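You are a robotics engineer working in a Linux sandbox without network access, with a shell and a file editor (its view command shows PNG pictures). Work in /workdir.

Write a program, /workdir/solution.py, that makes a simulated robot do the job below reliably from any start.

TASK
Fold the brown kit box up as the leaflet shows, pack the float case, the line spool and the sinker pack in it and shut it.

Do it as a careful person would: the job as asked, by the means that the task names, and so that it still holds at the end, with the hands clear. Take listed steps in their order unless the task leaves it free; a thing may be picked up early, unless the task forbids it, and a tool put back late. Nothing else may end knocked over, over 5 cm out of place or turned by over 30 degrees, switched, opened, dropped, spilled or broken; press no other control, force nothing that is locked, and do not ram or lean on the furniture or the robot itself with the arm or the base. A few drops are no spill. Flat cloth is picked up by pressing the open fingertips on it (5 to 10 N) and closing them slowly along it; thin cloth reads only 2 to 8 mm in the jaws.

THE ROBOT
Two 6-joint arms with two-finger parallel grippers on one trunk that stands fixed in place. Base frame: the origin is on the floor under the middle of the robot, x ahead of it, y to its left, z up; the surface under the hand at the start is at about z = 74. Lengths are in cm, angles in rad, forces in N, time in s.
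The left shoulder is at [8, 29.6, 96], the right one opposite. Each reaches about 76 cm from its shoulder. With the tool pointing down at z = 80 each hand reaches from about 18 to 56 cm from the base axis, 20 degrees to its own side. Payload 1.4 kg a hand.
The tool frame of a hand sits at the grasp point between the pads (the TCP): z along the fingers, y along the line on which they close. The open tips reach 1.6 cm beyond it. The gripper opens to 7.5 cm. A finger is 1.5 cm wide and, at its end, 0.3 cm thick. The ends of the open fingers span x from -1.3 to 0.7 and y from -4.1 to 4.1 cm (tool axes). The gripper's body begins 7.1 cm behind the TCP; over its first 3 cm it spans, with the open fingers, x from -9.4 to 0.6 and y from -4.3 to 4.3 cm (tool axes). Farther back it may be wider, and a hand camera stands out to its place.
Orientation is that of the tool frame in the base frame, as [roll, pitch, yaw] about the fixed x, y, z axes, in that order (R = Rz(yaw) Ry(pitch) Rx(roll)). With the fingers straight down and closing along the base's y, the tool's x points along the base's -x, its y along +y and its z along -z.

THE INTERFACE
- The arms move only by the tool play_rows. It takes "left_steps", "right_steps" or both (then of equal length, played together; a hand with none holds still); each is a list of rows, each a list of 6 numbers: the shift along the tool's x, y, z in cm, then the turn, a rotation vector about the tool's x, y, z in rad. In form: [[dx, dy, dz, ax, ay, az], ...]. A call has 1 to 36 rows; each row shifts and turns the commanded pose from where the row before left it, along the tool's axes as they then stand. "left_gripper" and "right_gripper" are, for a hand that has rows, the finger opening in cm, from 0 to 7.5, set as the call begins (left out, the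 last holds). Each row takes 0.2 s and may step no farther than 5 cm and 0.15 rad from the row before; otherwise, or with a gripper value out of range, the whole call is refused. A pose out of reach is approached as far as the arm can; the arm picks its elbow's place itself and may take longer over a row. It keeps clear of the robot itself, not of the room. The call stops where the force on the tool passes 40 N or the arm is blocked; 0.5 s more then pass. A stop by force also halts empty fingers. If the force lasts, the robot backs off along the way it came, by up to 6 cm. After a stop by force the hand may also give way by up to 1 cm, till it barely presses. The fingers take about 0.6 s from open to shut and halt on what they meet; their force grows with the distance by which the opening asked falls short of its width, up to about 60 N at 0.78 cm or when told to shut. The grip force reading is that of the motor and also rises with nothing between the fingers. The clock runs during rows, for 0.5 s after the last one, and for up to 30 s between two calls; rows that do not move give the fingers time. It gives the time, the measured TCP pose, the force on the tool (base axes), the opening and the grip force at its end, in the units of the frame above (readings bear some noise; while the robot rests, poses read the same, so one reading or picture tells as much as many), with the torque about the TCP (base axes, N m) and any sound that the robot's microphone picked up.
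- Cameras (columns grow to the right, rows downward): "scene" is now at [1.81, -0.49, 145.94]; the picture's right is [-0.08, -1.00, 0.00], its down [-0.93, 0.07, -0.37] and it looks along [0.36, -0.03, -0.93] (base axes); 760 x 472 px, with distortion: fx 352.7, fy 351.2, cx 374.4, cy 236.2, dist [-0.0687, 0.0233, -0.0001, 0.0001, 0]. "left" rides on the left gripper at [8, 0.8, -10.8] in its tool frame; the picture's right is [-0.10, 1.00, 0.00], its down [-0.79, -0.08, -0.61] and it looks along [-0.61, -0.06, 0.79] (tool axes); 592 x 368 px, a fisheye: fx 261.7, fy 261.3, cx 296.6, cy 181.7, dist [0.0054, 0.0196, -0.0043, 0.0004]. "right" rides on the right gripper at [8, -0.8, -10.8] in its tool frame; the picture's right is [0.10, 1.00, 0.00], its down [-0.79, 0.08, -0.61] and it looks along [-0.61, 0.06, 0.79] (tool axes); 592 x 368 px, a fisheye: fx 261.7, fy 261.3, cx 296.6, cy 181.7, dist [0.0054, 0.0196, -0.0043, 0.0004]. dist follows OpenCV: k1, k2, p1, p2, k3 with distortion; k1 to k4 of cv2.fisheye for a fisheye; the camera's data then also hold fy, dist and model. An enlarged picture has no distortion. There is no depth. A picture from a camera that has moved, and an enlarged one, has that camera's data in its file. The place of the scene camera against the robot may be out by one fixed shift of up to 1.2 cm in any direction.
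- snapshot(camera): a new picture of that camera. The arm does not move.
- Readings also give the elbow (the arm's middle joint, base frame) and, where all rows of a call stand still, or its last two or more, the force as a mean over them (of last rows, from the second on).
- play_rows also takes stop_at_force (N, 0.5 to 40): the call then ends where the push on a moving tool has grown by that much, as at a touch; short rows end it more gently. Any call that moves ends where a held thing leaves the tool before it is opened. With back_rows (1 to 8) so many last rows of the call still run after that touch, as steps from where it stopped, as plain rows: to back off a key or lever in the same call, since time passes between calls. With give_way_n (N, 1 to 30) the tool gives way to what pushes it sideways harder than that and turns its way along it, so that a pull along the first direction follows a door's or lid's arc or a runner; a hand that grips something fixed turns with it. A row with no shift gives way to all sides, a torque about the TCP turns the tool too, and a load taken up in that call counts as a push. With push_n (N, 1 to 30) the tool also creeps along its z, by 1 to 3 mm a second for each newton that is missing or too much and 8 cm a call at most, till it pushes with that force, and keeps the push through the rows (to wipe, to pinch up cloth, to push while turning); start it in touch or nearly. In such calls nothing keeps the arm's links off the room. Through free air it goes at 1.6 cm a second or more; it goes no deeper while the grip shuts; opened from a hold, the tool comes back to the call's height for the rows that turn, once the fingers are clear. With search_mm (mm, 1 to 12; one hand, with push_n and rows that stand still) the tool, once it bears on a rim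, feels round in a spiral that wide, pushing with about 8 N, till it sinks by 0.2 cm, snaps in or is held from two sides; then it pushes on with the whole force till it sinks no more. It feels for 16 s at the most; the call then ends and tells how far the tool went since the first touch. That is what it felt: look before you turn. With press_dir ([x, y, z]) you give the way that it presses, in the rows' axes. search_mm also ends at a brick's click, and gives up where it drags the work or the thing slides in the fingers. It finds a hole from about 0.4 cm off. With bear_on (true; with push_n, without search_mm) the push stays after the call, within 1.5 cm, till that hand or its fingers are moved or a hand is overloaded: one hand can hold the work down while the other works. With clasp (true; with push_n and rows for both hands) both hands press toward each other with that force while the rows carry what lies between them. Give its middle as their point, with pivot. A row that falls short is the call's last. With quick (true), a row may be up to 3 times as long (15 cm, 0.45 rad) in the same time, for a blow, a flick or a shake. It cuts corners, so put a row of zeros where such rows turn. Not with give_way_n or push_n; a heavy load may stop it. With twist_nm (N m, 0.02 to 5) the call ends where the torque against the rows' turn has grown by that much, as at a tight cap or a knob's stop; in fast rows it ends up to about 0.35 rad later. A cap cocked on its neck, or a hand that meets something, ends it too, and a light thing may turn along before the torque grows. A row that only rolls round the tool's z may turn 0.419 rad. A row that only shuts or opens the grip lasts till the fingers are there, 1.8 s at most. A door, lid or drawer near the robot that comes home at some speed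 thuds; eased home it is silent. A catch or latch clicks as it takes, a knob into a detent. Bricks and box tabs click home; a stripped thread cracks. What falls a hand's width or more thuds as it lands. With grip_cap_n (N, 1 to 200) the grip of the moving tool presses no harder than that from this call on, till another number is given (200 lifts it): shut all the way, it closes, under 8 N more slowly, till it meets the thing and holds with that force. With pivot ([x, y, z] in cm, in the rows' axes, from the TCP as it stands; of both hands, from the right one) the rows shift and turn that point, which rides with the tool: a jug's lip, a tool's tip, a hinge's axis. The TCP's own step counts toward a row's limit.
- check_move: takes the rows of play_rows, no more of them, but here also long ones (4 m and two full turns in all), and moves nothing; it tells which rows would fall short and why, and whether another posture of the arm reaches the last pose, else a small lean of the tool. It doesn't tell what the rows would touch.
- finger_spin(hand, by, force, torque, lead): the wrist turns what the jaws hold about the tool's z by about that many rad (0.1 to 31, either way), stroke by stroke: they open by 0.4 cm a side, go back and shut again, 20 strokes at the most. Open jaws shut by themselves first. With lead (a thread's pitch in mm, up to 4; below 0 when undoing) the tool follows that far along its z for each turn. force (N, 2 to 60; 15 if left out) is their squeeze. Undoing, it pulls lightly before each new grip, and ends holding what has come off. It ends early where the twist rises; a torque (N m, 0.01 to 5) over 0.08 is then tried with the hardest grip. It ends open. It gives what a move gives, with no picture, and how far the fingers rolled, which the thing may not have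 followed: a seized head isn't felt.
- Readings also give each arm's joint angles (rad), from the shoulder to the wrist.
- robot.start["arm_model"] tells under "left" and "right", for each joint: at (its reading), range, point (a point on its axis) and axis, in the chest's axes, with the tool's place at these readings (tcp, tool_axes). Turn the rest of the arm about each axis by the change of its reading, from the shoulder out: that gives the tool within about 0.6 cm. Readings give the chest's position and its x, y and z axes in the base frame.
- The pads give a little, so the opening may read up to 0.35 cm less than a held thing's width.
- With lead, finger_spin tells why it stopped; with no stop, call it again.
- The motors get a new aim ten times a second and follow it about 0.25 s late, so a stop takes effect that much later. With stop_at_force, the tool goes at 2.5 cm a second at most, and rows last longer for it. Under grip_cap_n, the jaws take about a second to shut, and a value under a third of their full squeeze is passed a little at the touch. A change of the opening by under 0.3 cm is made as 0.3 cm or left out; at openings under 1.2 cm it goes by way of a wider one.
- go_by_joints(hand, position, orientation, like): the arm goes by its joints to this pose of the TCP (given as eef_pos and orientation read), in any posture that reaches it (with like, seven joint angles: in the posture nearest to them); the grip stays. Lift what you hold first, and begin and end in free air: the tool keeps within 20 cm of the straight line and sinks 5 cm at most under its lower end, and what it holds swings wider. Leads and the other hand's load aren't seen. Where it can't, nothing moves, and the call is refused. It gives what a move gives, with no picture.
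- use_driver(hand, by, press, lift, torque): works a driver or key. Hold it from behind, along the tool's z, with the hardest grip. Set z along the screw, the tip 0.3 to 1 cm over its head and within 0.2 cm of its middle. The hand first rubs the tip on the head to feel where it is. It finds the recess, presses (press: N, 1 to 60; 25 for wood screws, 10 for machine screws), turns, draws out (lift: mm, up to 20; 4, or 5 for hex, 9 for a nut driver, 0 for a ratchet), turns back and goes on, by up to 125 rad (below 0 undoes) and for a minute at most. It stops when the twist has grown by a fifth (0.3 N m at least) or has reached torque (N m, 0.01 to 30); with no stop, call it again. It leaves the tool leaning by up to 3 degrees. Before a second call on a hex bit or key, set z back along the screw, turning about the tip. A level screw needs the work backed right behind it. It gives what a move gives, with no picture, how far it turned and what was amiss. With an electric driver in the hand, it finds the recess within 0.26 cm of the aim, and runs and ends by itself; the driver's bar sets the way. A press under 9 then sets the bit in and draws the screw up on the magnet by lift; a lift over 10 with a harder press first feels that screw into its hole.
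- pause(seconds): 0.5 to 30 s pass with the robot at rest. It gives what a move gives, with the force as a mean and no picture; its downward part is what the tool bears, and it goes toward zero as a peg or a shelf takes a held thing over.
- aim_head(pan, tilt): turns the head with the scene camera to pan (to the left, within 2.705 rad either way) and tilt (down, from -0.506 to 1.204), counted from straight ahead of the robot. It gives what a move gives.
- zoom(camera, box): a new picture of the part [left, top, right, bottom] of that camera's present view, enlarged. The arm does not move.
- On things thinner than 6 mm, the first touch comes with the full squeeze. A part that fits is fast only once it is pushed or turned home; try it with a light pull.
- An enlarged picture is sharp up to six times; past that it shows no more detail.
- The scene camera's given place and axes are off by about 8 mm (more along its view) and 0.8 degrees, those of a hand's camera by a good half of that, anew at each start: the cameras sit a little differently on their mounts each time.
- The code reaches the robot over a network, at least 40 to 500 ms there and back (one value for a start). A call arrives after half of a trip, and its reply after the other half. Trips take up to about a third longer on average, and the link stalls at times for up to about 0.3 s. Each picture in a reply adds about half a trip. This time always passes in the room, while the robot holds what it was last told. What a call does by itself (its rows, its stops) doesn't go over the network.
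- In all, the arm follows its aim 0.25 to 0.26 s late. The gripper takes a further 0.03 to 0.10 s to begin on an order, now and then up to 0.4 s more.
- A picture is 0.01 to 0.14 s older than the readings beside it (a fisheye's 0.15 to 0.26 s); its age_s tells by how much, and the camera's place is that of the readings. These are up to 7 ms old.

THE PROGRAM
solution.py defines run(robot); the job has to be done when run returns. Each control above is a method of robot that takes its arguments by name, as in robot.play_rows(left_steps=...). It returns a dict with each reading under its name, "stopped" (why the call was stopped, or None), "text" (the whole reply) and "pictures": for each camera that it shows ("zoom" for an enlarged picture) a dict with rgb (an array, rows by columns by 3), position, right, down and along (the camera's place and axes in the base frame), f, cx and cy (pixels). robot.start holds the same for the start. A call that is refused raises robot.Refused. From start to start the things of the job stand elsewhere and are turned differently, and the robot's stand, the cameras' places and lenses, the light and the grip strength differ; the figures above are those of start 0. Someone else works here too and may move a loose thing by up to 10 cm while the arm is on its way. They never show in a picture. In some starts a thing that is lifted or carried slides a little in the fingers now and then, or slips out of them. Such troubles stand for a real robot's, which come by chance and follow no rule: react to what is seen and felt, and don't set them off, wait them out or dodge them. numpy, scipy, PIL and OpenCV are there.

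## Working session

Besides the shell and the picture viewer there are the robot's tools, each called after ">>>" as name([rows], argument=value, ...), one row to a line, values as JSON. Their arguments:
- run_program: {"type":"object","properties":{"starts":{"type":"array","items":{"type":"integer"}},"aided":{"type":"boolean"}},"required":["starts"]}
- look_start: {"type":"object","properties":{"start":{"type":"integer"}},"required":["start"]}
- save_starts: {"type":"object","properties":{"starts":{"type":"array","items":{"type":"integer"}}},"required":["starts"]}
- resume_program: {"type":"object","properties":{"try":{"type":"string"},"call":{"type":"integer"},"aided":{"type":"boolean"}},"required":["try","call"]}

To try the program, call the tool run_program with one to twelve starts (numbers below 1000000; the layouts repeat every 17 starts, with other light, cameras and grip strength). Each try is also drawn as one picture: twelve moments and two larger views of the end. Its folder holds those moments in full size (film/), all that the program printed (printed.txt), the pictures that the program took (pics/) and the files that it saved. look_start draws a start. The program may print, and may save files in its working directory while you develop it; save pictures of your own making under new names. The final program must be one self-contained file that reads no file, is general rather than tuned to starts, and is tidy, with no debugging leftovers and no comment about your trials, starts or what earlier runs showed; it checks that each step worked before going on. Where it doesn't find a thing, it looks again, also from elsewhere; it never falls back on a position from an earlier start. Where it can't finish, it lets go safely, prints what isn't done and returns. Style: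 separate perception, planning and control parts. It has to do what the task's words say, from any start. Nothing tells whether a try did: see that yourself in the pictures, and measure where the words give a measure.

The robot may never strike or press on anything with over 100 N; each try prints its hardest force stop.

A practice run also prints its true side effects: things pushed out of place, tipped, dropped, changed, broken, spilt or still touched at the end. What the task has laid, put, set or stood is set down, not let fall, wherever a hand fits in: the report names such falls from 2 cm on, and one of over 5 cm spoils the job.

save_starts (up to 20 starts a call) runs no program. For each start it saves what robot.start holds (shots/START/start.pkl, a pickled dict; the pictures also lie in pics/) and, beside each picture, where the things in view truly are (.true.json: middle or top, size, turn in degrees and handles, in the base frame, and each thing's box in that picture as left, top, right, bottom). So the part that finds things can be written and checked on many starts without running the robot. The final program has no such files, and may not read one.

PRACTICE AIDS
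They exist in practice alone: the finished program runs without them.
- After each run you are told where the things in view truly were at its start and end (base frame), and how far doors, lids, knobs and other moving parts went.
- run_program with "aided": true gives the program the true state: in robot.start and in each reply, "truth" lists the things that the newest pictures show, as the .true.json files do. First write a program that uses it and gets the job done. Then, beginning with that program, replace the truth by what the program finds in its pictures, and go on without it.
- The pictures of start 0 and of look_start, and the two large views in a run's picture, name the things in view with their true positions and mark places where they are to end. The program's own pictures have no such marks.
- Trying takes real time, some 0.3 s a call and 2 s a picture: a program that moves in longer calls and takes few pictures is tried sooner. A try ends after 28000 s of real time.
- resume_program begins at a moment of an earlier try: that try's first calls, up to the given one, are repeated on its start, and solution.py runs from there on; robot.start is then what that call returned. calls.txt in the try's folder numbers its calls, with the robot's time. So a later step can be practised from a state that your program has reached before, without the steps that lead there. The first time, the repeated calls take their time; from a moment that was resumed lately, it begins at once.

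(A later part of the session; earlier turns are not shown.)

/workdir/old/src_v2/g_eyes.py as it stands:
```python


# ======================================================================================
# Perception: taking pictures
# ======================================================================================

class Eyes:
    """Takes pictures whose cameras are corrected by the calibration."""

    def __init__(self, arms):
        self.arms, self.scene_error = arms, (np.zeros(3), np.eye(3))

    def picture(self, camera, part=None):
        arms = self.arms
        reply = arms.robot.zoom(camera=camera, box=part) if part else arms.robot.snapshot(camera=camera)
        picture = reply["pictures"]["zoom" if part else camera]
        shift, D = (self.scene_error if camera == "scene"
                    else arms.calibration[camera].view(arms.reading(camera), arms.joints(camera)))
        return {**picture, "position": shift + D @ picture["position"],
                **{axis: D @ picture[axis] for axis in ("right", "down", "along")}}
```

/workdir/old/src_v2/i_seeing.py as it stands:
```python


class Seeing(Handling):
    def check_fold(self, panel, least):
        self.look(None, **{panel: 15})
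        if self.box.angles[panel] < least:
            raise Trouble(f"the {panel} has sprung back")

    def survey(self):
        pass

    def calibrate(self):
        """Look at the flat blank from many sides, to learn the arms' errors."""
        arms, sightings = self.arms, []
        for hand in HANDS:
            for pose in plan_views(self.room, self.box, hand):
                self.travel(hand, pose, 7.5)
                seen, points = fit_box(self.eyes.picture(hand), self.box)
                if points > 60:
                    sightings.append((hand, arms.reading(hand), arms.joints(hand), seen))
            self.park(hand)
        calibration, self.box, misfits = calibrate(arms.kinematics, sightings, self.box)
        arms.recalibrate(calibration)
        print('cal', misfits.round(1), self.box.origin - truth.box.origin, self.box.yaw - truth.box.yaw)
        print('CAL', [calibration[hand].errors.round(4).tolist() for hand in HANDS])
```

```bash
cd /workdir; cat src/f_arm.py src/g_eyes.py src/h_job.py src/k_run.py
```

```text
# ======================================================================================
# Control: the arms
# ======================================================================================

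class Stopped(Trouble):
    """A move ended early or fell short."""


class Arms:
    """Turns true tool poses into rows, and readings into true tool poses."""

    LAG = np.radians([0.12, 0.38, 0.18, 0.26, 0.25, 0.2])      # by which friction holds each joint back

    def __init__(self, robot):
        self.robot, self.reply = robot, robot.start
        self.kinematics = {hand: Kinematics(robot.start, hand) for hand in HANDS}
        self.calibration = {hand: Calibration(self.kinematics[hand]) for hand in HANDS}
        self.aim, self.sent, self.heading, self.laden, self.clicks = {}, {}, {}, {}, 0
        for hand in HANDS:
            self.restart(hand)

    def restart(self, hand):
        self.aim[hand], self.sent[hand], self.heading[hand] = self.pose(hand), self.reading(hand), np.zeros(6)

    def realign(self, hand):
        """In free air the tool stands where it is commanded to; take a mismatch as an error in what was sent."""
        (p, R), (q, Q) = self.pose(hand), self.aim[hand]
        if np.linalg.norm(p - q) > 0.3 or np.linalg.norm(rotvec(R @ Q.T)) > 0.02:
            self.sent[hand] = self.sent[hand][0] + p - q, R @ Q.T @ self.sent[hand][1]

    def recalibrate(self, calibration):
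        self.calibration = calibration
        for hand, kinematics in self.kinematics.items():
            self.aim[hand], kinematics.limits = self.pose(hand), kinematics.ranges + calibration[hand].zeros[:, None]

    def reading(self, hand):
        return (np.array(self.reply[hand + "_eef_pos"], float),
                Rotation.from_euler("xyz", self.reply[hand + "_orientation"]).as_matrix())

    def joints(self, hand):
        return np.array(self.reply[hand + "_joint angles"])[Kinematics.JOINTS]

    def pose(self, hand):
        return self.kinematics[hand].offset(self.reading(hand), self.joints(hand), self.calibration[hand].zeros)

    def tip(self, hand, on_tool=(0.0, 0.0, 1.6)):
        p, R = self.pose(hand)
        return p + R @ on_tool

    def force(self, hand):
        return np.array(self.reply[hand + "_ft_force"], float)

    def opening(self, hand):
        return self.reply[hand + "_gripper_width"]

    def squeeze(self, hand):
        return self.reply[hand + "_finger_force"]

    def rows(self, hand, poses):
        kinematics, rows = self.kinematics[hand], []
        last = kinematics.solve(self.aim[hand])[0]
        for pose in poses:
            q = kinematics.solve(pose)[0]
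            self.heading[hand] = np.clip(self.heading[hand] + (q - last) / 0.004, -1, 1)
            p, R = self.sent[hand]
            goal = kinematics.offset(pose, q, self.LAG * self.heading[hand] - self.calibration[hand].zeros)
            shift, spin = R.T @ (goal[0] - p), rotvec(R.T @ goal[1])
            shift, spin = (v * min(1.0, most / (np.linalg.norm(v) + 1e-9)) for v, most in ((shift, 4.95), (spin, 0.149)))
            rows.append([*map(float, shift), *map(float, spin)])
            self.aim[hand], self.sent[hand], last = pose, (p + R @ shift, R @ rot(spin)), q
        return rows

    def play(self, paths, grips=None, **options):
        """Take each hand through its poses, the hands in step; raises Stopped where an arm did not follow."""
        last, dense = {hand: self.aim[hand] for hand in paths}, {hand: [] for hand in paths}
        for poses in zip(*paths.values()):
            n = max(len(straight(last[hand], pose, 4.5, 0.125)) for hand, pose in zip(paths, poses))
            for hand, pose in zip(paths, poses):
                dense[hand] += straight(last[hand], pose, 4.5, 0.125, n)
                last[hand] = pose
        options.update({hand + "_gripper": float(np.clip(width, 0, 7.5)) for hand, width in (grips or {}).items()})
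        while dense[hand]:
            steps = {hand + "_steps": self.rows(hand, poses[:36]) for hand, poses in dense.items()}
            self.reply = self.robot.play_rows(**steps, **options)
            stopped, short = self.reply["stopped"], [hand for hand in paths for key in self.reply if key.startswith(hand + " hand out of reach")]
            self.clicks += self.reply["text"].count("click")
            resting = {hand: [self.aim[hand]] * 2 for hand in HANDS if hand not in paths}
            for hand in HANDS if stopped else short:
                self.restart(hand)
            brushed = re.search(r"row (\d+) \((\w+) hand\): the held thing left", stopped or "")
            if brushed and brushed[2] not in self.laden:
                if resting:
                    self.play(resting)
                return self.play({hand: poses[int(brushed[1]) - 1:] for hand, poses in dense.items()}, **options)
            if stopped or short:
                raise Stopped(stopped or f"{short[0]} hand out of reach")
            dense = {hand: poses[36:] for hand, poses in dense.items()}

    def follow(self, hand, poses, grip=None, **options):
        self.play({hand: poses}, None if grip is None else {hand: grip}, **options)

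    def go(self, hand, pose, rows=1, step=3.0, **options):
        self.follow(hand, straight(self.aim[hand], pose, step, rows=rows), **options)

    def hold_still(self, hand, rows=2, **options):
        self.follow(hand, [self.aim[hand]] * rows, **options)

    def wait(self, seconds):
        self.reply = self.robot.pause(seconds=seconds)

    def pushing(self, hand, pose, force, on_tool=(0.0, 0.0, 1.6)):
        return self.kinematics[hand].pushing(pose, force, pose[0] + pose[1] @ on_tool)


class Eyes:
    """Takes pictures, and corrects their cameras by the calibration."""

    def __init__(self, arms):
        self.arms, self.scene_error, self.casts, self.wide = arms, (np.zeros(3), np.eye(3)), {}, None

    def corrected(self, camera, picture):
        arms, view = self.arms, View(picture, self.casts.get(camera))
        self.casts[camera] = view.cast
        return view.moved(*(self.scene_error if camera == "scene"
                            else arms.calibration[camera].view(arms.reading(camera), arms.joints(camera))))

    def view(self, camera):
        view = self.corrected(camera, self.arms.robot.snapshot(camera=camera)["pictures"][camera])
        if camera == "scene":
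            self.wide = view
        return view

    def close_view(self, points, margin):
        """The scene camera's view of some points and a margin round them, enlarged."""
        pixels = self.wide.pixels(np.vstack([points + margin * vec(x, y, 0) for x in (-1, 1) for y in (-1, 1)]))
        size = np.array(self.wide.hue.shape[::-1])
        low = np.clip(pixels.min(0), 0, size - 100)
        part = [int(value) for value in (*low, *np.clip(pixels.max(0), low + 100, size))]
        return self.corrected("scene", self.arms.robot.zoom(camera="scene", box=part)["pictures"]["zoom"])

    def correct_scene(self, view, true):
        """Take it that the scene camera, which was believed to be at `view`, is at `true`."""
        R = true.axes @ np.linalg.inv(view.axes)
        self.scene_error = true.eye + R @ (self.scene_error[0] - view.eye), R @ self.scene_error[1]


# ======================================================================================
# Control: handling the box
# ======================================================================================

class Handling:
    """The box as it is believed to stand, the hands' holds on it, and the moves that all steps share."""

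    def __init__(self, robot):
        self.arms = Arms(robot)
        self.eyes = Eyes(self.arms)
        self.room = Room(self.arms.kinematics, Table(np.ones(MAP.shape, bool)))
        self.box, self.press, self.grips, self.packed = NO_BOX, None, self.arms.laden, {}

    # ---- free moves

    def beside(self, hand):
        """The stance of the other arm."""
        return self.room.stance(other(hand), self.arms.pose(other(hand)), self.arms.opening(other(hand)))

    def travel(self, hand, pose, opening=None):
        arms = self.arms
        path = route(self.room, self.box, hand, arms.aim[hand], pose, arms.opening(hand) if opening is None else opening, self.beside(hand))
        arms.follow(hand, path + [pose], opening, **({} if opening is None else {"grip_cap_n": 200}))
        arms.realign(hand)

    def park(self, hand):
        if np.linalg.norm(self.arms.aim[hand][0] - PARKED[hand][0]) > 3:
            self.travel(hand, PARKED[hand])

    def withdraw(self, hand, by):
        """Shift a hand, as far as it reaches."""
        poses = straight(self.arms.aim[hand], shifted(self.arms.aim[hand], by), 1.5)
        poses = list(itertools.takewhile(lambda pose: self.room.within_reach(hand, pose), poses))
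        if poses:
            self.arms.follow(hand, poses)

    def make_way(self, hand, moments):
        """Move a free hand aside if it is in the way at one of these (box, the other arm's stance) moments."""
        def in_the_way(pose):
            stance = self.room.stance(hand, pose, self.arms.opening(hand))
            stance.room *= 2
            return max(self.room.strain(box, stance, beside) for box, beside in moments) > 0.3

        if in_the_way(self.arms.aim[hand]):
            aside = vec(0, 1 if hand == "left" else -1, 0)
            poses = (shifted(self.arms.aim[hand], far * unit(way)) for far in (6, 12) for way in (UP, UP + aside, aside))
            self.travel(hand, next(itertools.filterfalse(in_the_way, poses), PARKED[hand]))

    def approach(self, hand, pose_at, opening, **doubts):
        """Go to a pose that depends on the box's place and look from there, till the box is where it was expected."""
        for _ in range(3):
            pose = pose_at(self.box)
            if other(hand) not in self.grips and not self.press:
                self.make_way(other(hand), [(self.box, self.room.stance(hand, pose, opening or 0))])
            self.travel(hand, pose, opening)
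            self.look(hand, **doubts)
            if np.linalg.norm(pose_at(self.box)[0] - pose[0]) < 3:
                return
        raise Trouble("the box does not stay in its place")

    # ---- pinching

    def take(self, grip, steep):
        """Pinch a panel, coming `steep` degrees steeper than it stands; the panel turns up into the jaws."""
        arms, hand = self.arms, grip.hand
        self.approach(hand, lambda box: backed(grip.steep(box, steep), 4), grip.opening(steep))
        arms.follow(hand, [backed(grip.steep(self.box, steep), back) for back in (4, 2.6, 1.3, 0, 0)])
        self.box = self.box.folded({grip.panel: self.box.angles[grip.panel] + steep})
        arms.go(hand, grip.pose(self.box), rows=4, grip=0, grip_cap_n=200)
        arms.hold_still(hand, 1, grip=0)
        self.grips[hand] = grip
        self.check_grips()

    def check_grips(self):
        for hand, grip in list(self.grips.items()):
            if not 0.1 < self.arms.opening(hand) < 1.2:
                del self.grips[hand]
                raise Trouble(f"the {hand} hand does not hold the {grip.panel}")

    def release(self, hand, opening=4.0):
        self.arms.hold_still(hand, 1, grip=opening)
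        self.grips.pop(hand, None)
        self.withdraw(hand, -4.5 * self.arms.aim[hand][1][:, 2])

    def carry(self, *states, pulls=(0, 0), step=2.5, angle=0.09):
        """Take the box through the given states, with all hands that grip it.

        The hands pull the lid taut between them, with a force that runs through the values of `pulls`."""
        boxes = []
        for goal in states:
            last = (boxes or [self.box])[-1]
            between = [last.toward(goal, share) for share in (0, 0.5, 1)]
            n = max(sum(len(straight(grip.pose(a), grip.pose(b), step, angle)) for a, b in zip(between, between[1:]))
                    for grip in self.grips.values())
            boxes += [last.toward(goal, i / n) for i in range(1, n + 1)]
        paths, shares = {}, np.linspace(0, 1, len(boxes) + 1)[1:]
        for hand, grip in self.grips.items():
            q, Q = grip.pose(self.box)
            p, R = (q, Q) if pulls[0] else self.arms.aim[hand]
            tensions = np.interp(shares, np.linspace(0, 1, len(pulls)), pulls) * (1 if grip.panel == "flap" else -1)
            paths[hand] = []
            for box, share, tension in zip(boxes, shares, tensions):
                t, T = grip.pose(box)
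                pose = t + (p - q) * (1 - share), rot(rotvec(R @ Q.T) * (1 - share)) @ T
                paths[hand].append(self.arms.kinematics[hand].pushing(pose, box.place("lid")[1][:, 1] * tension, box.on_panel("lid", 0, 28.55)))
        try:
            self.arms.play(paths)
        finally:
            self.box = min([self.box] + boxes, key=lambda box: sum(apart(grip.pose(box), self.arms.pose(hand)) for hand, grip in self.grips.items()))
        self.box = boxes[-1]
        self.check_grips()

    def bring(self, place):
        """Carry the box to a place with the one hand that grips it, the other hand making way."""
        (holder, grip), = self.grips.items()
        states = [self.box.toward(place, share) for share in (0.25, 0.5, 0.75, 1)]
        self.make_way(other(holder), [(state, self.room.holding(grip, state)) for state in states])
        self.carry(place)

    def crease(self, rest, over, pull=0):
        """Fold by way of `rest` to `over`, let the crease set, and come back."""
        self.carry(rest, over, pulls=(0, pull, pull, pull))
        self.arms.wait(7)
        self.carry(rest, pulls=(pull, 0))

    # ---- pinning

    def hold_down(self, press):
        """Pin the box to the table."""
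        arms, hand, high = self.arms, press.hand, 3 if self.box.angles["side+"] < 20 else 7
        self.approach(hand, lambda box: press.pose(box, high), 0)
        arms.follow(hand, [press.pose(self.box, height) for height in (high, 3, 1.8, 0.9, 0.5)])
        self.press = press
        arms.go(hand, arms.pushing(hand, press.pose(self.box), -22 * UP, press.on_tool), rows=4)

    def slide(self, drag, place):
        """Slide the flat blank to a place, under two pressing fingertips."""
        arms, hand = self.arms, drag.fork.hand

        def pressing(box, along):
            return arms.pushing(hand, drag.pose(box), along - 8 * UP, drag.fork.on_tool(0))

        self.approach(hand, lambda box: drag.pose(box, 4), 7.5)
        arms.follow(hand, [drag.pose(self.box, height) for height in (4, 2.5, 1.3, 0.6)] + [pressing(self.box, 0)] * 3)
        way = unit(drag.pose(place)[0] - drag.pose(self.box)[0])
        arms.follow(hand, [pressing(self.box.toward(place, share), 3 * way) for share in np.linspace(0, 1, 20)] + [pressing(place, 0)] * 2)
        self.box = place
        arms.follow(hand, [shifted(arms.pose(hand), height * UP) for height in (0.6, 2.5, 5)])
        self.look(hand)

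    def let_up(self):
        hand, self.press = self.press.hand, None
        pose = self.arms.pose(hand)
        self.arms.follow(hand, [shifted(pose, 0.6 * UP)])
        self.withdraw(hand, (4.5 if self.box.angles["side+"] < 20 else 7.5) * UP)

    def let_go(self):
        """Set the box down if it is held, and take both hands off it."""
        for move in (self.lower, self.open_hands, *(functools.partial(self.park, hand) for hand in HANDS)):
            with contextlib.suppress(Trouble):
                move()

    def lower(self):
        for hand, grip in list(self.grips.items()):
            if not 0.1 < self.arms.opening(hand) < 1.2 or len(self.grips) > 1 and hand == list(self.grips)[-1]:
                self.release(hand)
                self.box = self.box.folded({grip.panel: 0.55 * self.box.angles[grip.panel]})
        if self.grips and self.box.R[2, 2] < cosd(4):
            self.bring(self.box.levelled())

    def open_hands(self):
        if self.press:
            self.let_up()
        for hand in HANDS:
            if np.linalg.norm(self.arms.aim[hand][0] - PARKED[hand][0]) > 3:
                self.release(hand, max(3.0, self.arms.opening(hand)))
        self.box = self.box.levelled()


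def attempt(job, step, tries=4):
    """Do a step; after a failure let go of the box, find the things again and try it a little differently."""
    for failures in range(tries):
        job.room.whim = 0.5 * failures
        try:
            if failures:
                job.recover()
            return step()
        except (Trouble, job.arms.robot.Refused) as trouble:
            print(f"trouble: {trouble}")
    raise Trouble("it failed too often")


def run(robot):
    job = Job(robot)
    steps = job.steps()
    try:
        while steps:
            attempt(job, steps[0][1])
            del steps[0]
    except Trouble:
        print("not done:", "; ".join(what for what, _ in steps))
    finally:
        job.let_go()
```

```bash
cd /workdir; cat src/i_seeing.py; cat dev/dbg.py dev/b.sh
```

```text
# ======================================================================================
# Control: keeping track of the things
# ======================================================================================

class Seeing(Handling):
    """Looks, and corrects what is believed of the arms, the box and the items."""

    FLAT = [0.01] * len(CREASES)
    DOUBTS = {"back": 6, "lid": 8, "flap": 10, "side": 3, "front": 4, "top": 3, "inner": 3, "wing": 3, "front ear": 1, "back ear": 1}
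    MISFIT = 14         # cm2 on which a picture may differ from the box
    LIKENESS = 0.45     # how well a picture has to fit an item

    # ---- at the start

    def survey(self):
        for hand in HANDS:
            self.park(hand)
        for pan in (0.0, 0.15, -0.15):
            self.arms.reply = self.arms.robot.aim_head(pan=pan, tilt=1.03)
            if self.find_blank() and self.calibrate():
                self.room.table = Table(find_top(self.eyes.view("scene"), self.box.solids()))
                return self.watch_items()
        raise Trouble("the flat blank is not found")

    def find_blank(self):
        view = self.eyes.view("scene")
        top = MAP.cover([MAP.points[find_top(view)]], view.eye)
        box = Evidence(view, top).place(Box.on_table(*MAP.points[top].mean(0)[:2], 0), range(-180, 180, 6), 40)
        box, _, count = fit_box([(view, 1.5, 1)], box, [3, 3, 0.01, 0.01, 0.01, 5] + self.FLAT, reach=2.5)
        if count > 120:
            self.box, self.room.table = box.levelled(), Table(find_top(view, box.solids()))
            self.watch_items()
        return count > 120

    def calibrate(self):
        """Look at the flat blank from many sides, to learn the errors of the arms and the cameras."""
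        arms, eyes, sightings, free = self.arms, self.eyes, [], [4, 4, 4, 6, 6, 6] + self.FLAT
        arms.recalibrate({hand: Calibration(arms.kinematics[hand]) for hand in HANDS})
        before = fit_box([(eyes.close_view(np.vstack(self.box.solids()), 8), 0.01, 0.01)], self.box, free)[0]
        for hand in HANDS:
            for pose in plan_views(self.room, self.box, hand):
                self.travel(hand, pose, 7.5)
                view = eyes.view(hand)
                guess = Evidence(view, MAP.depth(~MAP.cover(self.box.solids(), view.eye)) < 7).place(self.box, range(-9, 10, 3), 7)
                seen, _, count = fit_box([(view, 0.01, 0.01)], guess, free)
                if count > 60:
                    sightings.append((hand, arms.reading(hand), arms.joints(hand), seen))
            self.park(hand)
        view = eyes.close_view(np.vstack(self.box.solids()), 8)
        after, _, count = fit_box([(view, 0.01, 0.01)], before, free)
        if count < 120 or np.linalg.norm(after.origin - before.origin) > 0.7:
            return False
        calibration, self.box, misfits = calibrate(arms.kinematics, sightings, self.box)
        arms.recalibrate(calibration)
        eyes.correct_scene(view, fit_box([(view, 1.5, 1)], self.box, [0.001] * 6 + self.FLAT)[1][0])
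        return all(sum(sighting[0] == hand and misfit < 5 for sighting, misfit in zip(sightings, misfits)) >= 4 for hand in HANDS)

    # ---- the box

    def look(self, hand=None, **doubts):
        """Fit the box to new pictures, among which that of `hand` counts most; `doubts` are those of creases, in degrees."""
        box, eyes = self.box if self.grips else self.box.levelled(), self.eyes
        locked = ("front", "top", "inner", "side") * (box.angles["inner"] > 95)
        doubts = {name: 0.5 if name.rstrip("+-") in locked else doubts.get(name, self.DOUBTS[name.rstrip("+-")]) for name in CREASES}
        doubt = [*((1.5, 1.5, 1, 5, 5, 4) if self.grips else (1.5, 1.5, 0.03, 0.2, 0.2, 4)), *doubts.values()]
        views = [(eyes.close_view(np.vstack(box.solids()), 13), 0.1, 0.1)]
        views += [(eyes.view(camera), *((0.06, 0.15) if camera == hand else (0.25, 0.6)))
                  for camera in HANDS if not (self.press and self.press.hand == camera)]
        holds = [(grip, self.arms.pose(holder)) for holder, grip in self.grips.items()]
        self.box = follow_box(views, self.room.table.top, box, doubt, holds, self.MISFIT)
        for grip, pose in holds:
            grip.settle(self.box, pose)

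    def look_anew(self):
        """Find the box again when little is known of how it stands."""
        self.look(**{name: 10 if "ear" in name else 25 for name in CREASES})

    def check_fold(self, panel, least):
        self.look(**{panel: 15})
        if self.box.angles[panel] < least:
            raise Trouble(f"the {panel} has sprung back")

    # ---- the items

    def inside(self, item):
        return max(abs(self.box.local(item.centre)[:2])) < 8

    def note_item(self, view, score, item):
        """Refine a likely find, and keep it if the item is really there."""
        if score > self.LIKENESS - 0.15:
            score, item = find_item(view(item), self.room.table, item.name, item.centre, 1.5, item.yaw + np.arange(-12, 13, 3), density=7)
        if score > self.LIKENESS:
            self.room.items[item.name] = item
        return score > self.LIKENESS

    def watch_items(self):
        """See where the items lie that are still on the table and not hidden."""
        view, table = self.eyes.view("scene"), self.room.table
        for name in Item.SIZES:
            if name not in self.packed:
                item = self.room.items.get(name)
                if not item or not self.note_item(lambda _: view, *find_item(view, table, name, item.centre, 2, [item.yaw])):
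                    self.note_item(lambda found: self.eyes.close_view(found.centre, 13), *search_item(view, table, name))

    def look_at_item(self, name, hand):
        """Look for an item round its known place with a hand's camera; tells whether it was seen."""
        item, view = self.room.items[name], self.eyes.view(hand)
        return self.note_item(lambda _: view, *find_item(view, self.room.table, name, item.centre, 12, item.yaw + np.arange(0, 360, 15)))

    def locate(self, name):
        """Find an item anew: with the scene camera, and failing that with the hands' cameras from several places."""
        self.room.items.pop(name, None)
        self.watch_items()
        for ahead, hand in itertools.product((0, 14, 22), HANDS):
            if name in self.room.items:
                return
            self.travel(hand, shifted(PARKED[hand], vec(ahead, -np.sign(PARKED[hand][0][1]) * ahead, 0)))
            view = self.eyes.view(hand)
            self.note_item(lambda _: view, *search_item(view, self.room.table, name))
            self.park(hand)
            self.watch_items()
        if name not in self.room.items:
            raise Trouble(f"the {name} is not found")

# ---- development only
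import builtins, pickle
np.set_printoptions(precision=2, suppress=True, linewidth=200)
_log=open('log.txt','w')
def print(*a,**k):
    builtins.print(*a,file=_log,**k); _log.flush()
def fmt(v,n=1): return '['+' '.join(f'{x:.{n}f}' for x in v)+']'
TRUE={'right side':'side+','left side':'side-','right front ear':'front ear+','left front ear':'front ear-','right back ear':'back ear+','left back ear':'back ear-',
 'front wall':'front','wall top':'top','inner wall':'inner','back wall':'back','lid':'lid','lid flap':'flap','right lid wing':'wing+','left lid wing':'wing-'}
ABBR={'side+':'s+','side-':'s-','front ear+':'fe+','front ear-':'fe-','back ear+':'be+','back ear-':'be-','front':'F','top':'T','inner':'I','back':'B','lid':'L','flap':'fl','wing+':'w+','wing-':'w-'}
class Truth:
    def __init__(s): s.box=Box.on_table(0,0,0); s.tilt=0; s.items={}; s.shown={}
    def take(s,r):
        for t in r.get('truth',[]):
            n=t['name'].replace('brown kit box ','')
            if n in TRUE: s.box.angles[TRUE[n]]=t['now']
            elif n=='brown kit box': s.box=Box.on_table(*t['centre'][:2],t['yaw'],s.box.angles); s.tilt=t['tilt']; s.z=t['centre'][2]
            else: s.items[n]=t
        P=[];Q=[]; flat=Box((0,0,0),np.eye(3),s.box.angles)
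        for t in r.get('truth',[]):
            n=t['name'].replace('brown kit box ','')
            if n in TRUE and PANELS[TRUE[n]][0] in ('base','side+','side-'):
                P.append(flat.on_panel(TRUE[n],*PANELS[TRUE[n]][1])); Q.append(t['pivot'])
            elif n=='brown kit box': P.append(vec(0,0,.15)); Q.append(t['centre'])
        if len(P)>3:
            P=np.array(P);Q=np.array(Q,float); R=Rotation.align_vectors(Q-Q.mean(0),P-P.mean(0))[0].as_matrix()
            o=Q.mean(0)-R@P.mean(0)
            s.box=Box(o,R,s.box.angles) if s.tilt>0.7 or o[2]>74.15 else Box.on_table(*o[:2],Box(o,R).yaw,s.box.angles)
        else: s.box=Box(s.box.origin,s.box.R,s.box.angles)
        seen={TRUE.get(t['name'].replace('brown kit box ','')):t for t in r.get('truth',[])}
        piv={k:seen[k]['pivot'] for k in ('lid','flap','wing+','wing-') if k in seen}
        hid=[k for k in ('back','lid') if k not in seen]
        if piv and hid:
            def f(x):
                b=s.box.folded(dict(zip(hid,x)))
                return np.r_[np.concatenate([(s.box.R.T@(b.on_panel(k,*PANELS[k][1])-p))[1:] for k,p in piv.items() if k in('lid','flap')]+[[]]),(x-x0)/300]
            x0=np.array([s.box.angles[k] for k in hid]); s.box=s.box.folded(dict(zip(hid,least_squares(f,x0).x)))
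    def text(s,full=False):
        o=' '.join(f'{ABBR[k]}={v:.0f}' for k,v in s.box.angles.items() if (full and abs(v)>0.5) or abs(v-s.shown.get(k,0))>0.9)
        s.shown.update({k:v for k,v in s.box.angles.items() if abs(v-s.shown.get(k,0))>0.9})
        b=f' B{fmt(s.box.origin[:2])}{s.box.yaw%360:.0f}'+(f'/{s.tilt:.0f}' if s.tilt else '')
        if b!=s.shown.get('b') or full: o+=b
        s.shown['b']=b; return o
truth=Truth()
class Spy:
    """wraps the robot: logs each call"""
    def __init__(s,robot):
        s.r=robot; s.start=dict(robot.start); s.Refused=robot.Refused; s.n=0; s.quiet=False; truth.take(s.start)
        if 'arm_model' not in s.start: s.start.update({k:START0[k] for k in ('arm_model','chest axes','chest position')})
    def __getattr__(s,name):
        def call(**k):
            if name!='play_rows': save_state(s.J)
            r=getattr(s.r,name)(**k); s.n+=1; truth.take(r)
            if name=='play_rows' and not s.quiet:
                o=f"#{s.n} {r['clock']:.0f}s"
                for h in HANDS:
                    if h+'_steps' in k:
                        s.A.reply=r; p,R=s.A.pose(h); b=truth.box
                        o+=f" {h[0]}{fmt(b.local(p+1.6*R[:,2]))} F{fmt(-b.R.T@r[h+'_ft_force'],0)} w{r[h+'_gripper_width']:.1f}/{r[h+'_finger_force']:.0f}"
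                ex=[l[:90] for l in r['text'].split('\n') if 'out of reach' not in l and not l.startswith(('stopped','left_','right_','chest','head','clock','left joints','right joints','stops so','truth'))]
                print(o,truth.text(),*ex)
            if s.quiet and 'heard' in r['text']: print('   ',s.n,*[l for l in r['text'].split('\n') if 'heard' in l])
            bad=[l for l in r['text'].split('\n') if 'out of reach' in l or l.startswith('stopped')]
            if bad: print('   !!',s.n,*[l[:110] for l in bad],*[fmt(r[h+'_ft_force'],0) for h in HANDS])
            return r
        return call
def bs(b): return f'({b.origin[0]:.0f},{b.origin[1]:.0f},{b.yaw%360:.0f})'
def peek(J,part=None):
    c=J.eyes.picture('scene'); u,v=project(c,J.box.point(0,5,3) if part is None else part)
    J.eyes.picture('scene',[int(u-130),int(v-80),int(u+130),int(v+80)])
def aided_look(J,hand='scene',*a,**k):
    c=J.eyes.picture(hand); t=truth.box
    pickle.dump((hand,c,(J.box.origin,J.box.R,J.box.angles),(t.origin,t.R,dict(t.angles)),J.arms.robot.n),open(f'look{J.arms.robot.n:03d}.pkl','wb'))
    J.box=Box(t.origin,t.R,t.angles)
SAVED={}
def plain(o):
    if isinstance(o,Box): return ('Box',o.origin,o.R,dict(o.angles))
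    if isinstance(o,(Grip,Item)): return (type(o).__name__,dict(o.__dict__))
    if isinstance(o,dict): return {k:plain(v) for k,v in o.items()}
    return o
def unplain(o):
    if isinstance(o,dict): return {k:unplain(v) for k,v in o.items()}
    if isinstance(o,tuple) and isinstance(o[0],str):
        if o[0]=='Box': return Box(*o[1:])
        g=object.__new__(globals()[o[0]]); g.__dict__.update(o[1]); return g
    return o
def save_state(J):
    A=J.arms
    SAVED[A.robot.n]=pickle.dumps(plain(dict(aim=A.aim,sent=A.sent,heading=A.heading,box=J.box,grips=J.grips,angles=truth.box.angles,
        cal={h:A.calibration[h].errors for h in HANDS},items=J.room.items if J.room else None,edge=J.room.edge if J.room else None,
        scene=J.eyes.scene_error,extra=getattr(J,'memory',None))))
_play=Arms.play
def play(A,*a,**k):
    save_state(A.robot.J); return _play(A,*a,**k)
Arms.play=play
def prepare(robot,n=None):
    global JOB
    J=JOB=Job(Spy(robot)); A=J.arms; A.robot.A=A; A.robot.J=J; Job.look=aided_look
    if STATE:
        S=unplain(pickle.loads(STATE[1])); A.robot.n=STATE[0]
        A.recalibrate({h:Calibration(A.kinematics[h],S['cal'][h]) for h in HANDS})
        A.aim,A.sent,A.heading,J.box=S['aim'],S['sent'],S['heading'],S['box']; J.grips.update(S['grips'])
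        J.room=Room(A.kinematics,S['edge'],S['items']); J.eyes.scene_error=S['scene']
        if S['extra'] is not None: J.memory=S['extra']
        truth.box.angles.update(S['angles']); truth.take(robot.start)
        return J
    if n is None:
        n=int(np.argmin([np.linalg.norm(truth.box.origin[:2]-np.array(c)) for c in CENTRES]))
    J.room=Room(A.kinematics,EDGE[n],{k:Item(k,*v) for k,v in zip(Item.SIZES,ITEMS[n])})
    for k,t in truth.items.items():
        if k in Item.SIZES and t['centre'][2]<75: J.room.items[k]=Item(k,*t['centre'][:2],t['yaw'])
    J.box=Box(truth.box.origin,truth.box.R,truth.box.angles); J.n=n
    if n in CALS: A.recalibrate({h:Calibration(A.kinematics[h],np.array(x)) for h,x in zip(HANDS,CALS[n])})
    return J
_calibrate=calibrate
def calibrate(kin,sightings,box): return _calibrate(kin,sightings,box,(0.01,0.01,1e-4))
def run(robot):
    try: job(robot)
    except Exception:
        import traceback; print(*[l.strip()[:110] for l in traceback.format_exc().split('\n')[-40:] if l.startswith('  File') or not l.startswith(' ')][-7:],sep='\n')
    save_state(JOB); print('END',JOB.arms.robot.n,truth.text(True)); pickle.dump(SAVED,open('states.pkl','wb'))
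#!/bin/bash
# b.sh experiment [run call]
cd /workdir
python3 - "$2" "$3" > tmp/state.py <<'P'
import sys,pickle,glob
if sys.argv[1]:
    d=glob.glob('runs/'+sys.argv[1]+'*')[0]; n=int(sys.argv[2])
    print('STATE =',repr((n,pickle.load(open(d+'/states.pkl','rb'))[n])))
else: print('STATE = None')
P
cat src/[a-z]_*.py dev/start0.py dev/data.py tmp/state.py dev/dbg.py "$1" > solution.py; python3 -c "import ast;ast.parse(open('solution.py').read())"
```

```bash
cd /workdir; cat src/j_steps.py
```

```text
# ======================================================================================
# Control: the steps of the job
# ======================================================================================

class Job(Seeing):

    def recover(self):
        self.let_go()
        if self.box is not NO_BOX:
            self.look_anew()
            self.watch_items()

    # ---- handles

    def raise_lid(self):
        """Hold the base down and lift the lid by the flap's cut edge, till it stays clear of the table."""
        place, drag = plan_slide(self.room, self.box)
        if drag:
            self.slide(drag, place)
        press, lift = plan_lid_lift(self.room, self.box)
        arms, hand = self.arms, lift.fork.hand
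        self.hold_down(press)
        self.approach(hand, lambda box: lift.pose(box, 0, 1, 4), lift.OPENING)
        box = self.box

        def lifting(angle, along, across, beyond=0.0):
            force = lift.bent(box, angle).place("lid")[1] @ vec(0, -along, across)
            return arms.pushing(hand, lift.pose(box, angle, beyond), force, lift.on_tool)

        arms.follow(hand, [lift.pose(box, 0, 1, height) for height in (4, 2.5, 1.2, 0.5)] + [lifting(0, 0, -3, 1)] * 2)
        arms.go(hand, lifting(0, 9, -3), rows=6)
        arms.go(hand, lifting(0, 8, 0), rows=2)
        arms.follow(hand, [lifting(angle, 7, min(1.5, angle / 7)) for angle in (0.5, 1, 2, 3, *np.linspace(5, lift.TOP, 20))])
        arms.follow(hand, [lifting(angle, 3.5, 0) for angle in np.linspace(lift.TOP, lift.LET_GO + 2, 8)]
                    + [lift.pose(box, lift.LET_GO, 1.5), lift.pose(box, lift.LET_GO, 1.5, 4)])
        self.box = box.folded({"lid": 13})
        self.let_up()
        self.look(hand)
        if self.box.angles["back"] + self.box.angles["lid"] < LEAST_LIFT:
            raise Trouble("the lid has not come up")

    def hold_flap(self):
        """The flap is the box's handle till the ears are in."""
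        hand = lid_hand(self.box)
        if hand not in self.grips:
            if self.box.angles["back"] + self.box.angles["lid"] < LEAST_LIFT:
                self.raise_lid()
            self.take(*plan_handle(self.room, self.box))
        return self.grips[hand]

    def hold_front(self):
        """The double front wall is the box's handle from then on."""
        hand = other(lid_hand(self.box))
        if hand not in self.grips:
            self.take(plan_front_handle(self.room, self.box), 0)
        return self.grips[hand]

    # ---- folding

    def fold_side_wall(self, side):
        handle, panel = self.hold_flap(), SIDE[side]
        place, grip, steep, up, down = plan_side_wall(self.room, self.box.folded(CARRIED), handle, side)
        self.bring(place)
        self.bring(place.rolled(side, up))
        self.take(grip, steep)
        self.crease(place.rolled(side, (up + down) / 2).folded({panel: 85}), place.rolled(side, down).folded({panel: OVERFOLD}))
        self.release(grip.hand)
        self.bring(place.folded({panel: 83}))
        self.check_fold(panel, 70)

    def roll_in(self, grip, steep):
        """Fold an ear or a wing by rolling the hand that pinches it."""
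        self.take(grip, steep)
        box, over = self.box, overfold(grip.panel)
        self.crease(box.folded({grip.panel: 0.6 * over - 2}), box.folded({grip.panel: over}))

    def fold_front_ear(self, ear):
        place, grip, steep = plan_rolling_in(self.room, self.box.folded(LOWERED), self.hold_flap(), ear)
        self.bring(place)
        self.roll_in(grip, steep)
        self.release(grip.hand)

    def set_down(self):
        handle = self.hold_flap()
        place = plan_rest_place(self.room, self.box.folded(LOWERED), handle)
        self.bring(place)
        self.carry(place.folded({"lid": 8, "flap": 32}))
        self.release(handle.hand)
        self.box = self.box.folded({"lid": 12, "flap": 20})
        self.look(handle.hand)

    def fold_back_ear(self, ear):
        """The hand keeps hold of the ear."""
        hand = lid_hand(self.box)
        if hand in self.grips:
            self.release(hand)
        press, ways = plan_back_ears(self.room, self.box, self.press)
        if not self.press:
            self.hold_down(press)
        self.roll_in(*ways[ear])

    def raise_front(self):
        """One hand tips the box by a back ear, so that the other gets hold of the front's free edge and folds it up."""
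        hand = lid_hand(self.box)
        if hand not in self.grips:
            self.take(*plan_ear_handle(self.room, self.box))
        if self.press:
            self.let_up()
        press, grip, _ = plan_front(self.room, self.box)
        flat = self.box
        self.travel(grip.hand, backed(grip.steep(flat.pitched(PITCH), 20), 6), grip.opening(20))
        self.carry(flat.pitched(PITCH))
        self.take(grip, 20)
        self.carry(flat.folded(FRONT_HELD))
        self.release(hand)
        self.hold_down(press)
        self.crease(self.box.folded(FRONT_LET_GO), self.box.folded(FRONT_UP))
        self.release(grip.hand)
        self.box = self.box.folded({"front": 51, "top": 2, "inner": 2})
        self.check_fold("front", 35)

    def roll_over(self):
        """Roll the wall top and the inner wall over the ears, and end with the jaws astride the double wall."""
        press, _, fork = plan_front(self.room, self.box, self.press)
        arms, hand, way = self.arms, fork.hand, RollOver(fork)
        if not self.press:
            self.hold_down(press)
        self.approach(hand, lambda box: way.pose(box, 0, 3), way.OPENING)
        box = self.box

        def pushing(share):
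            normal = way.bent(box, share).place("inner")[1][:, 2]
            force = np.interp(share, (0, 0.3, 0.9, 1.2, 2), (0, 2, 4, 8, 11))
            return arms.pushing(hand, way.pose(box, share), force * normal, way.on_tool)

        self.box = box.folded({"front": 53, "top": 53, "inner": 41})
        arms.follow(hand, [way.pose(box, 0, off) for off in (3, 2, 1)] + [pushing(share) for share in np.linspace(0, 2, 24)])
        for tilt, height, opening in ((30, 3.6, 4.2), (20, 3.0, 3.8), (10, 2.6, 3.4), (0, 2.3, 3.0)):
            arms.go(hand, arms.pushing(hand, way.astride(box, tilt, height, opening), box.way(0, 2, -7)), rows=3, grip=opening)
        self.seat_tabs(way)
        self.box = box.folded(FRONT_DONE)
        handle = Grip(hand, "front", 0, -fork.lean, -fork.facing, 3.0)
        arms.hold_still(hand, 1, grip=2.4, grip_cap_n=200)
        arms.go(hand, handle.pose(self.box), rows=3)
        arms.hold_still(hand, 1, grip=0)
        self.grips[hand] = handle
        self.let_up()

    def seat_tabs(self, way):
        """Work the inner wall up to the front wall by squeezing them low down, and push it down till its tabs click."""
        arms, hand, clicks = self.arms, way.fork.hand, self.arms.clicks
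        for attempt in range(8):
            arms.go(hand, way.astride(self.box, 0, max(1.3, 2.3 - attempt / 2), 1.0), rows=3, grip=2.2, grip_cap_n=200)
            arms.hold_still(hand, 1, grip=0)
            if arms.opening(hand) < 1.1:
                arms.hold_still(hand, 1, grip=0, grip_cap_n=10)
                here = arms.pose(hand)
                for force in (10, 15, 20):
                    if arms.clicks < clicks + 2:
                        arms.go(hand, arms.pushing(hand, shifted(here, -force / 50 * UP), -force * UP), rows=2)
                arms.go(hand, arms.pose(hand), rows=2)
            if arms.clicks >= clicks + 2:
                return
        raise Trouble("the tabs have not clicked")

    def fold_by_flap(self, over, let_go, rest, pull=0):
        place, grip, steep = plan_flap_grip(self.room, self.box, self.hold_front(), (over, let_go))
        self.bring(place)
        self.take(grip, steep)
        self.crease(self.box.folded(let_go), self.box.folded(over), pull)
        self.release(grip.hand)
        self.box = self.box.folded(rest)
        self.look(grip.hand, back=12, lid=12)

    def raise_back_wall(self):
        self.fold_by_flap(BACK_UP, BACK_LET_GO, BACK_REST, pull=9)
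        if self.box.angles["back"] < 12:
            raise Trouble("the back wall has not come up")

    def fold_wing(self, wing):
        place, grip, steep = plan_rolling_in(self.room, self.box, self.hold_front(), wing)
        self.bring(place)
        self.roll_in(grip, steep)
        self.release(grip.hand)
        self.check_fold(wing, 80)

    def fold_flap(self):
        lid = {name: self.box.angles[name] for name in ("back", "lid")}
        self.fold_by_flap(FLAP_OVER, {**lid, "flap": 72}, {**lid, "flap": 66})
        self.check_fold("flap", 45)

    def leave_box(self):
        handle = self.hold_front()
        self.bring(plan_last_place(self.room, self.box, handle))
        self.release(handle.hand, 3.0)
        self.look(handle.hand)

    # ---- packing

    def move_item(self, name, lay):
        """Pick an item up and set it down at its goal, which `lay(box, turned)` gives."""
        arms, room = self.arms, self.room
        for _ in range(4):
            item = room.items[name]
            pick, turned = plan_item(room, self.box, item, lay)
            hand = pick.hand
            self.park(other(hand))
            self.travel(hand, pick.pose(item, 7), 7.5)
            if not self.look_at_item(name, hand):
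                self.park(hand)
                self.locate(name)
            elif np.linalg.norm(room.items[name].centre - item.centre) < 2 and cosd(room.items[name].yaw - item.yaw) > 0.95:
                break
        else:
            raise Trouble(f"the {name} does not stay in its place")
        item = room.items[name]
        arms.follow(hand, [pick.pose(item, height) for height in (7, 5, 3, 1.5, 0.6, 0, 0)])
        arms.hold_still(hand, 1, grip=0, grip_cap_n=25)
        self.check_item(hand, item)
        room.loads[hand] = pick.load(room.items.pop(name))
        arms.follow(hand, [pick.pose(item, height) for height in (0.5, 1.5, 3, 4)])
        self.check_item(hand, item)
        high = 7 if self.inside(lay(self.box, turned)) else 4
        self.approach(hand, lambda box: pick.pose(lay(box, turned), high), None)
        self.check_item(hand, item)
        self.lay_item(pick, lay(self.box, turned), high)

    def lay_item(self, pick, goal, high):
        arms, hand = self.arms, pick.hand
        arms.follow(hand, [pick.pose(goal, height) for height in (*np.arange(high, 2, -1.5), 1.3, 0.5, 0, -0.3, -0.3)])
        self.check_item(hand, goal)
        if arms.pose(hand)[0][2] > pick.pose(goal)[0][2] + 2.3:
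            arms.go(hand, pick.pose(goal, high))
            raise Trouble(f"the {goal.name} does not go down")
        arms.hold_still(hand, 2, grip=goal.size[1] + 0.8)
        self.room.loads[hand], self.room.items[goal.name] = NO_LOAD, goal
        arms.follow(hand, [pick.pose(goal, height) for height in (0.5, 1.5, 3, 5, 7.5)])

    def clear_space(self):
        """Set aside the items that lie where the box is to be folded."""
        for name, spot in plan_clearing(self.room, self.box).items():
            self.move_item(name, lambda box, turned: Item(name, *spot, turned))

    def pack(self, name):
        room = self.room
        self.locate(name)
        if not self.inside(room.items[name]):
            self.move_item(name, functools.partial(in_box, name, plan_slot(room, self.box, name, self.packed)))
            if not any(self.look_at_item(name, hand) for hand in HANDS):
                self.locate(name)
        if not self.inside(room.items[name]):
            raise Trouble(f"the {name} is not in the box")
        self.packed[name] = self.box.local(room.items.pop(name).centre)[:2]

    def check_item(self, hand, item):
        if abs(self.arms.opening(hand) - item.size[1]) > 0.8:
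            self.room.loads[hand] = NO_LOAD
            raise Trouble(f"the {hand} hand does not hold the {item.name}")

    # ---- shutting

    def shut(self):
        way = plan_shutting(self.room, self.box)
        self.approach(way.pusher.hand, lambda box: way.raising(way.pusher, box, way.overhang(box)), 0)
        self.approach(way.tucker.hand, lambda box: way.backing(way.tucker, box, 2.5), 0)
        self.sweep_lid(way)
        self.tuck_flap(way)
        self.press_lid(way)

    def pushing_lid(self, way, lid, backing=0.0):
        """The pusher's aim with the lid at this angle, while it backs the box with a force."""
        force = 2.6 * self.box.folded({"back": 90, "lid": lid}).place("lid")[1][:, 2] + self.box.way(0, -backing, 0)
        return self.arms.pushing(way.pusher.hand, way.pushing(way.pusher, self.box, lid), force, way.on_pusher)

    def sweep_lid(self, way):
        """Push the back wall up against the other hand, spread the jaws onto the lid, and turn it down till the wings are in."""
        arms, box, pusher, tucker = self.arms, self.box, way.pusher, way.tucker

        def backing(force):
            return arms.pushing(tucker.hand, way.backing(tucker, box), box.way(0, force, 0), way.on_tucker)

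        def raising(off, opening, force):
            return arms.pushing(pusher.hand, way.raising(pusher, box, off, opening), box.way(0, -force, 0), pusher.on_tool(opening / 2))

        arms.go(tucker.hand, backing(0), rows=4)
        arms.go(pusher.hand, raising(6, 0, 0), step=1.5)
        shares = np.r_[np.linspace(0, 1, 13), 1]
        arms.play({pusher.hand: [raising(6 - 6 * share, 0, 7 * share) for share in shares], tucker.hand: [backing(7 * share) for share in shares]})
        if box.local(arms.tip(pusher.hand))[1] - box.local(arms.tip(tucker.hand))[1] > 17.8:
            raise Trouble("the back wall does not come up")
        for opening in (2.5, 5, 7.5):
            arms.go(pusher.hand, raising(0, opening, 7), grip=opening)
        arms.follow(pusher.hand, [self.pushing_lid(way, lid, 5.5) for lid in np.linspace(way.SPREAD, way.RAISED, 18)])
        arms.play({pusher.hand: [self.pushing_lid(way, way.RAISED, force) for force in (4, 2, 0, 0)],
                   tucker.hand: [backing(force) for force in (5, 3, 1, 0)]})
        self.box = box.folded({"back": 90, "lid": way.RAISED + 2})
        self.look(tucker.hand, back=1)
        if self.box.angles["lid"] < way.RAISED - 10:
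            raise Trouble("the wings have not gone in")

    def tuck_flap(self, way):
        """Push the flap in past the front wall, and lower the lid till the flap is caught behind that wall."""
        arms, box, pusher, tucker = self.arms, self.box, way.pusher, way.tucker
        bent, tucked = box.folded({"flap": way.TUCKED["flap"]}), box.folded(way.TUCKED)

        def tucking(state, force):
            return arms.pushing(tucker.hand, way.tucking(tucker, state), force * state.place("flap")[1][:, 2], way.on_tucker)

        arms.follow(tucker.hand, [way.backing(tucker, box, 2.5), way.tucking(tucker, box, 2), way.tucking(tucker, box, 0.5)])
        shares = np.linspace(0, 1, 9)[1:]
        arms.play({pusher.hand: [self.pushing_lid(way, way.RAISED, 3.5 * share) for share in shares],
                   tucker.hand: [tucking(box.toward(bent, share), 3.5 * share) for share in shares]})
        arms.play({pusher.hand: [self.pushing_lid(way, way.RAISED + (80 - way.RAISED) * share, 3.5) for share in shares],
                   tucker.hand: [tucking(bent.toward(tucked, share), 3.5) for share in shares]})
        arms.go(pusher.hand, self.pushing_lid(way, 85, 3.5), rows=3)
        arms.play({pusher.hand: [self.pushing_lid(way, 85, force) for force in (3, 2, 1, 0)],
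                   tucker.hand: [tucking(tucked, force) for force in (2, 1, 0)] + [shifted(way.tucking(tucker, tucked, 2), UP)]})
        self.box = box.folded({"lid": 86, "flap": 90})

    def press_lid(self, way):
        arms, box, tucker = self.arms, self.box, way.tucker
        arms.follow(tucker.hand, [shifted(arms.aim[tucker.hand], 4 * UP), way.pressing(tucker, box, 4)])
        self.look(tucker.hand, back=1, flap=15)
        if self.box.angles["lid"] < 78:
            raise Trouble("the flap has not gone in")
        arms.go(tucker.hand, way.pressing(tucker, box, 0), rows=5)
        arms.go(tucker.hand, arms.pushing(tucker.hand, way.pressing(tucker, box, 0), -7 * UP), rows=4)
        self.withdraw(way.pusher.hand, box.way(0, 3, 6))
        arms.wait(8)
        arms.follow(tucker.hand, [way.pressing(tucker, box, height) for height in (0, 1, 3, 6)])
        arms.wait(3)
        self.box = box.folded({"lid": 90})
        self.look(tucker.hand, back=3)
        if self.box.angles["back"] + self.box.angles["lid"] < 175:
            raise Trouble("the lid does not stay shut")

    def steps(self):
        """(what, how) pairs, in their order."""
        def each(words, method, *things):
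            return [(words.format(thing), functools.partial(method, thing)) for thing in things]

        return [("find the things", self.survey),
                ("make room for folding", self.clear_space),
                *each("fold side wall {:+}", self.fold_side_wall, 1, -1),
                *each("fold {}", self.fold_front_ear, "front ear+", "front ear-"),
                ("set the box down", self.set_down),
                *each("fold {}", self.fold_back_ear, "back ear+", "back ear-"),
                ("fold the front wall", self.raise_front),
                ("lock the inner wall", self.roll_over),
                ("fold the back wall", self.raise_back_wall),
                *each("fold {}", self.fold_wing, "wing+", "wing-"),
                ("fold the flap", self.fold_flap),
                ("put the box ready for packing", self.leave_box),
                *each("pack the {}", self.pack, *Item.SIZES),
                ("shut the lid", self.shut)]
```

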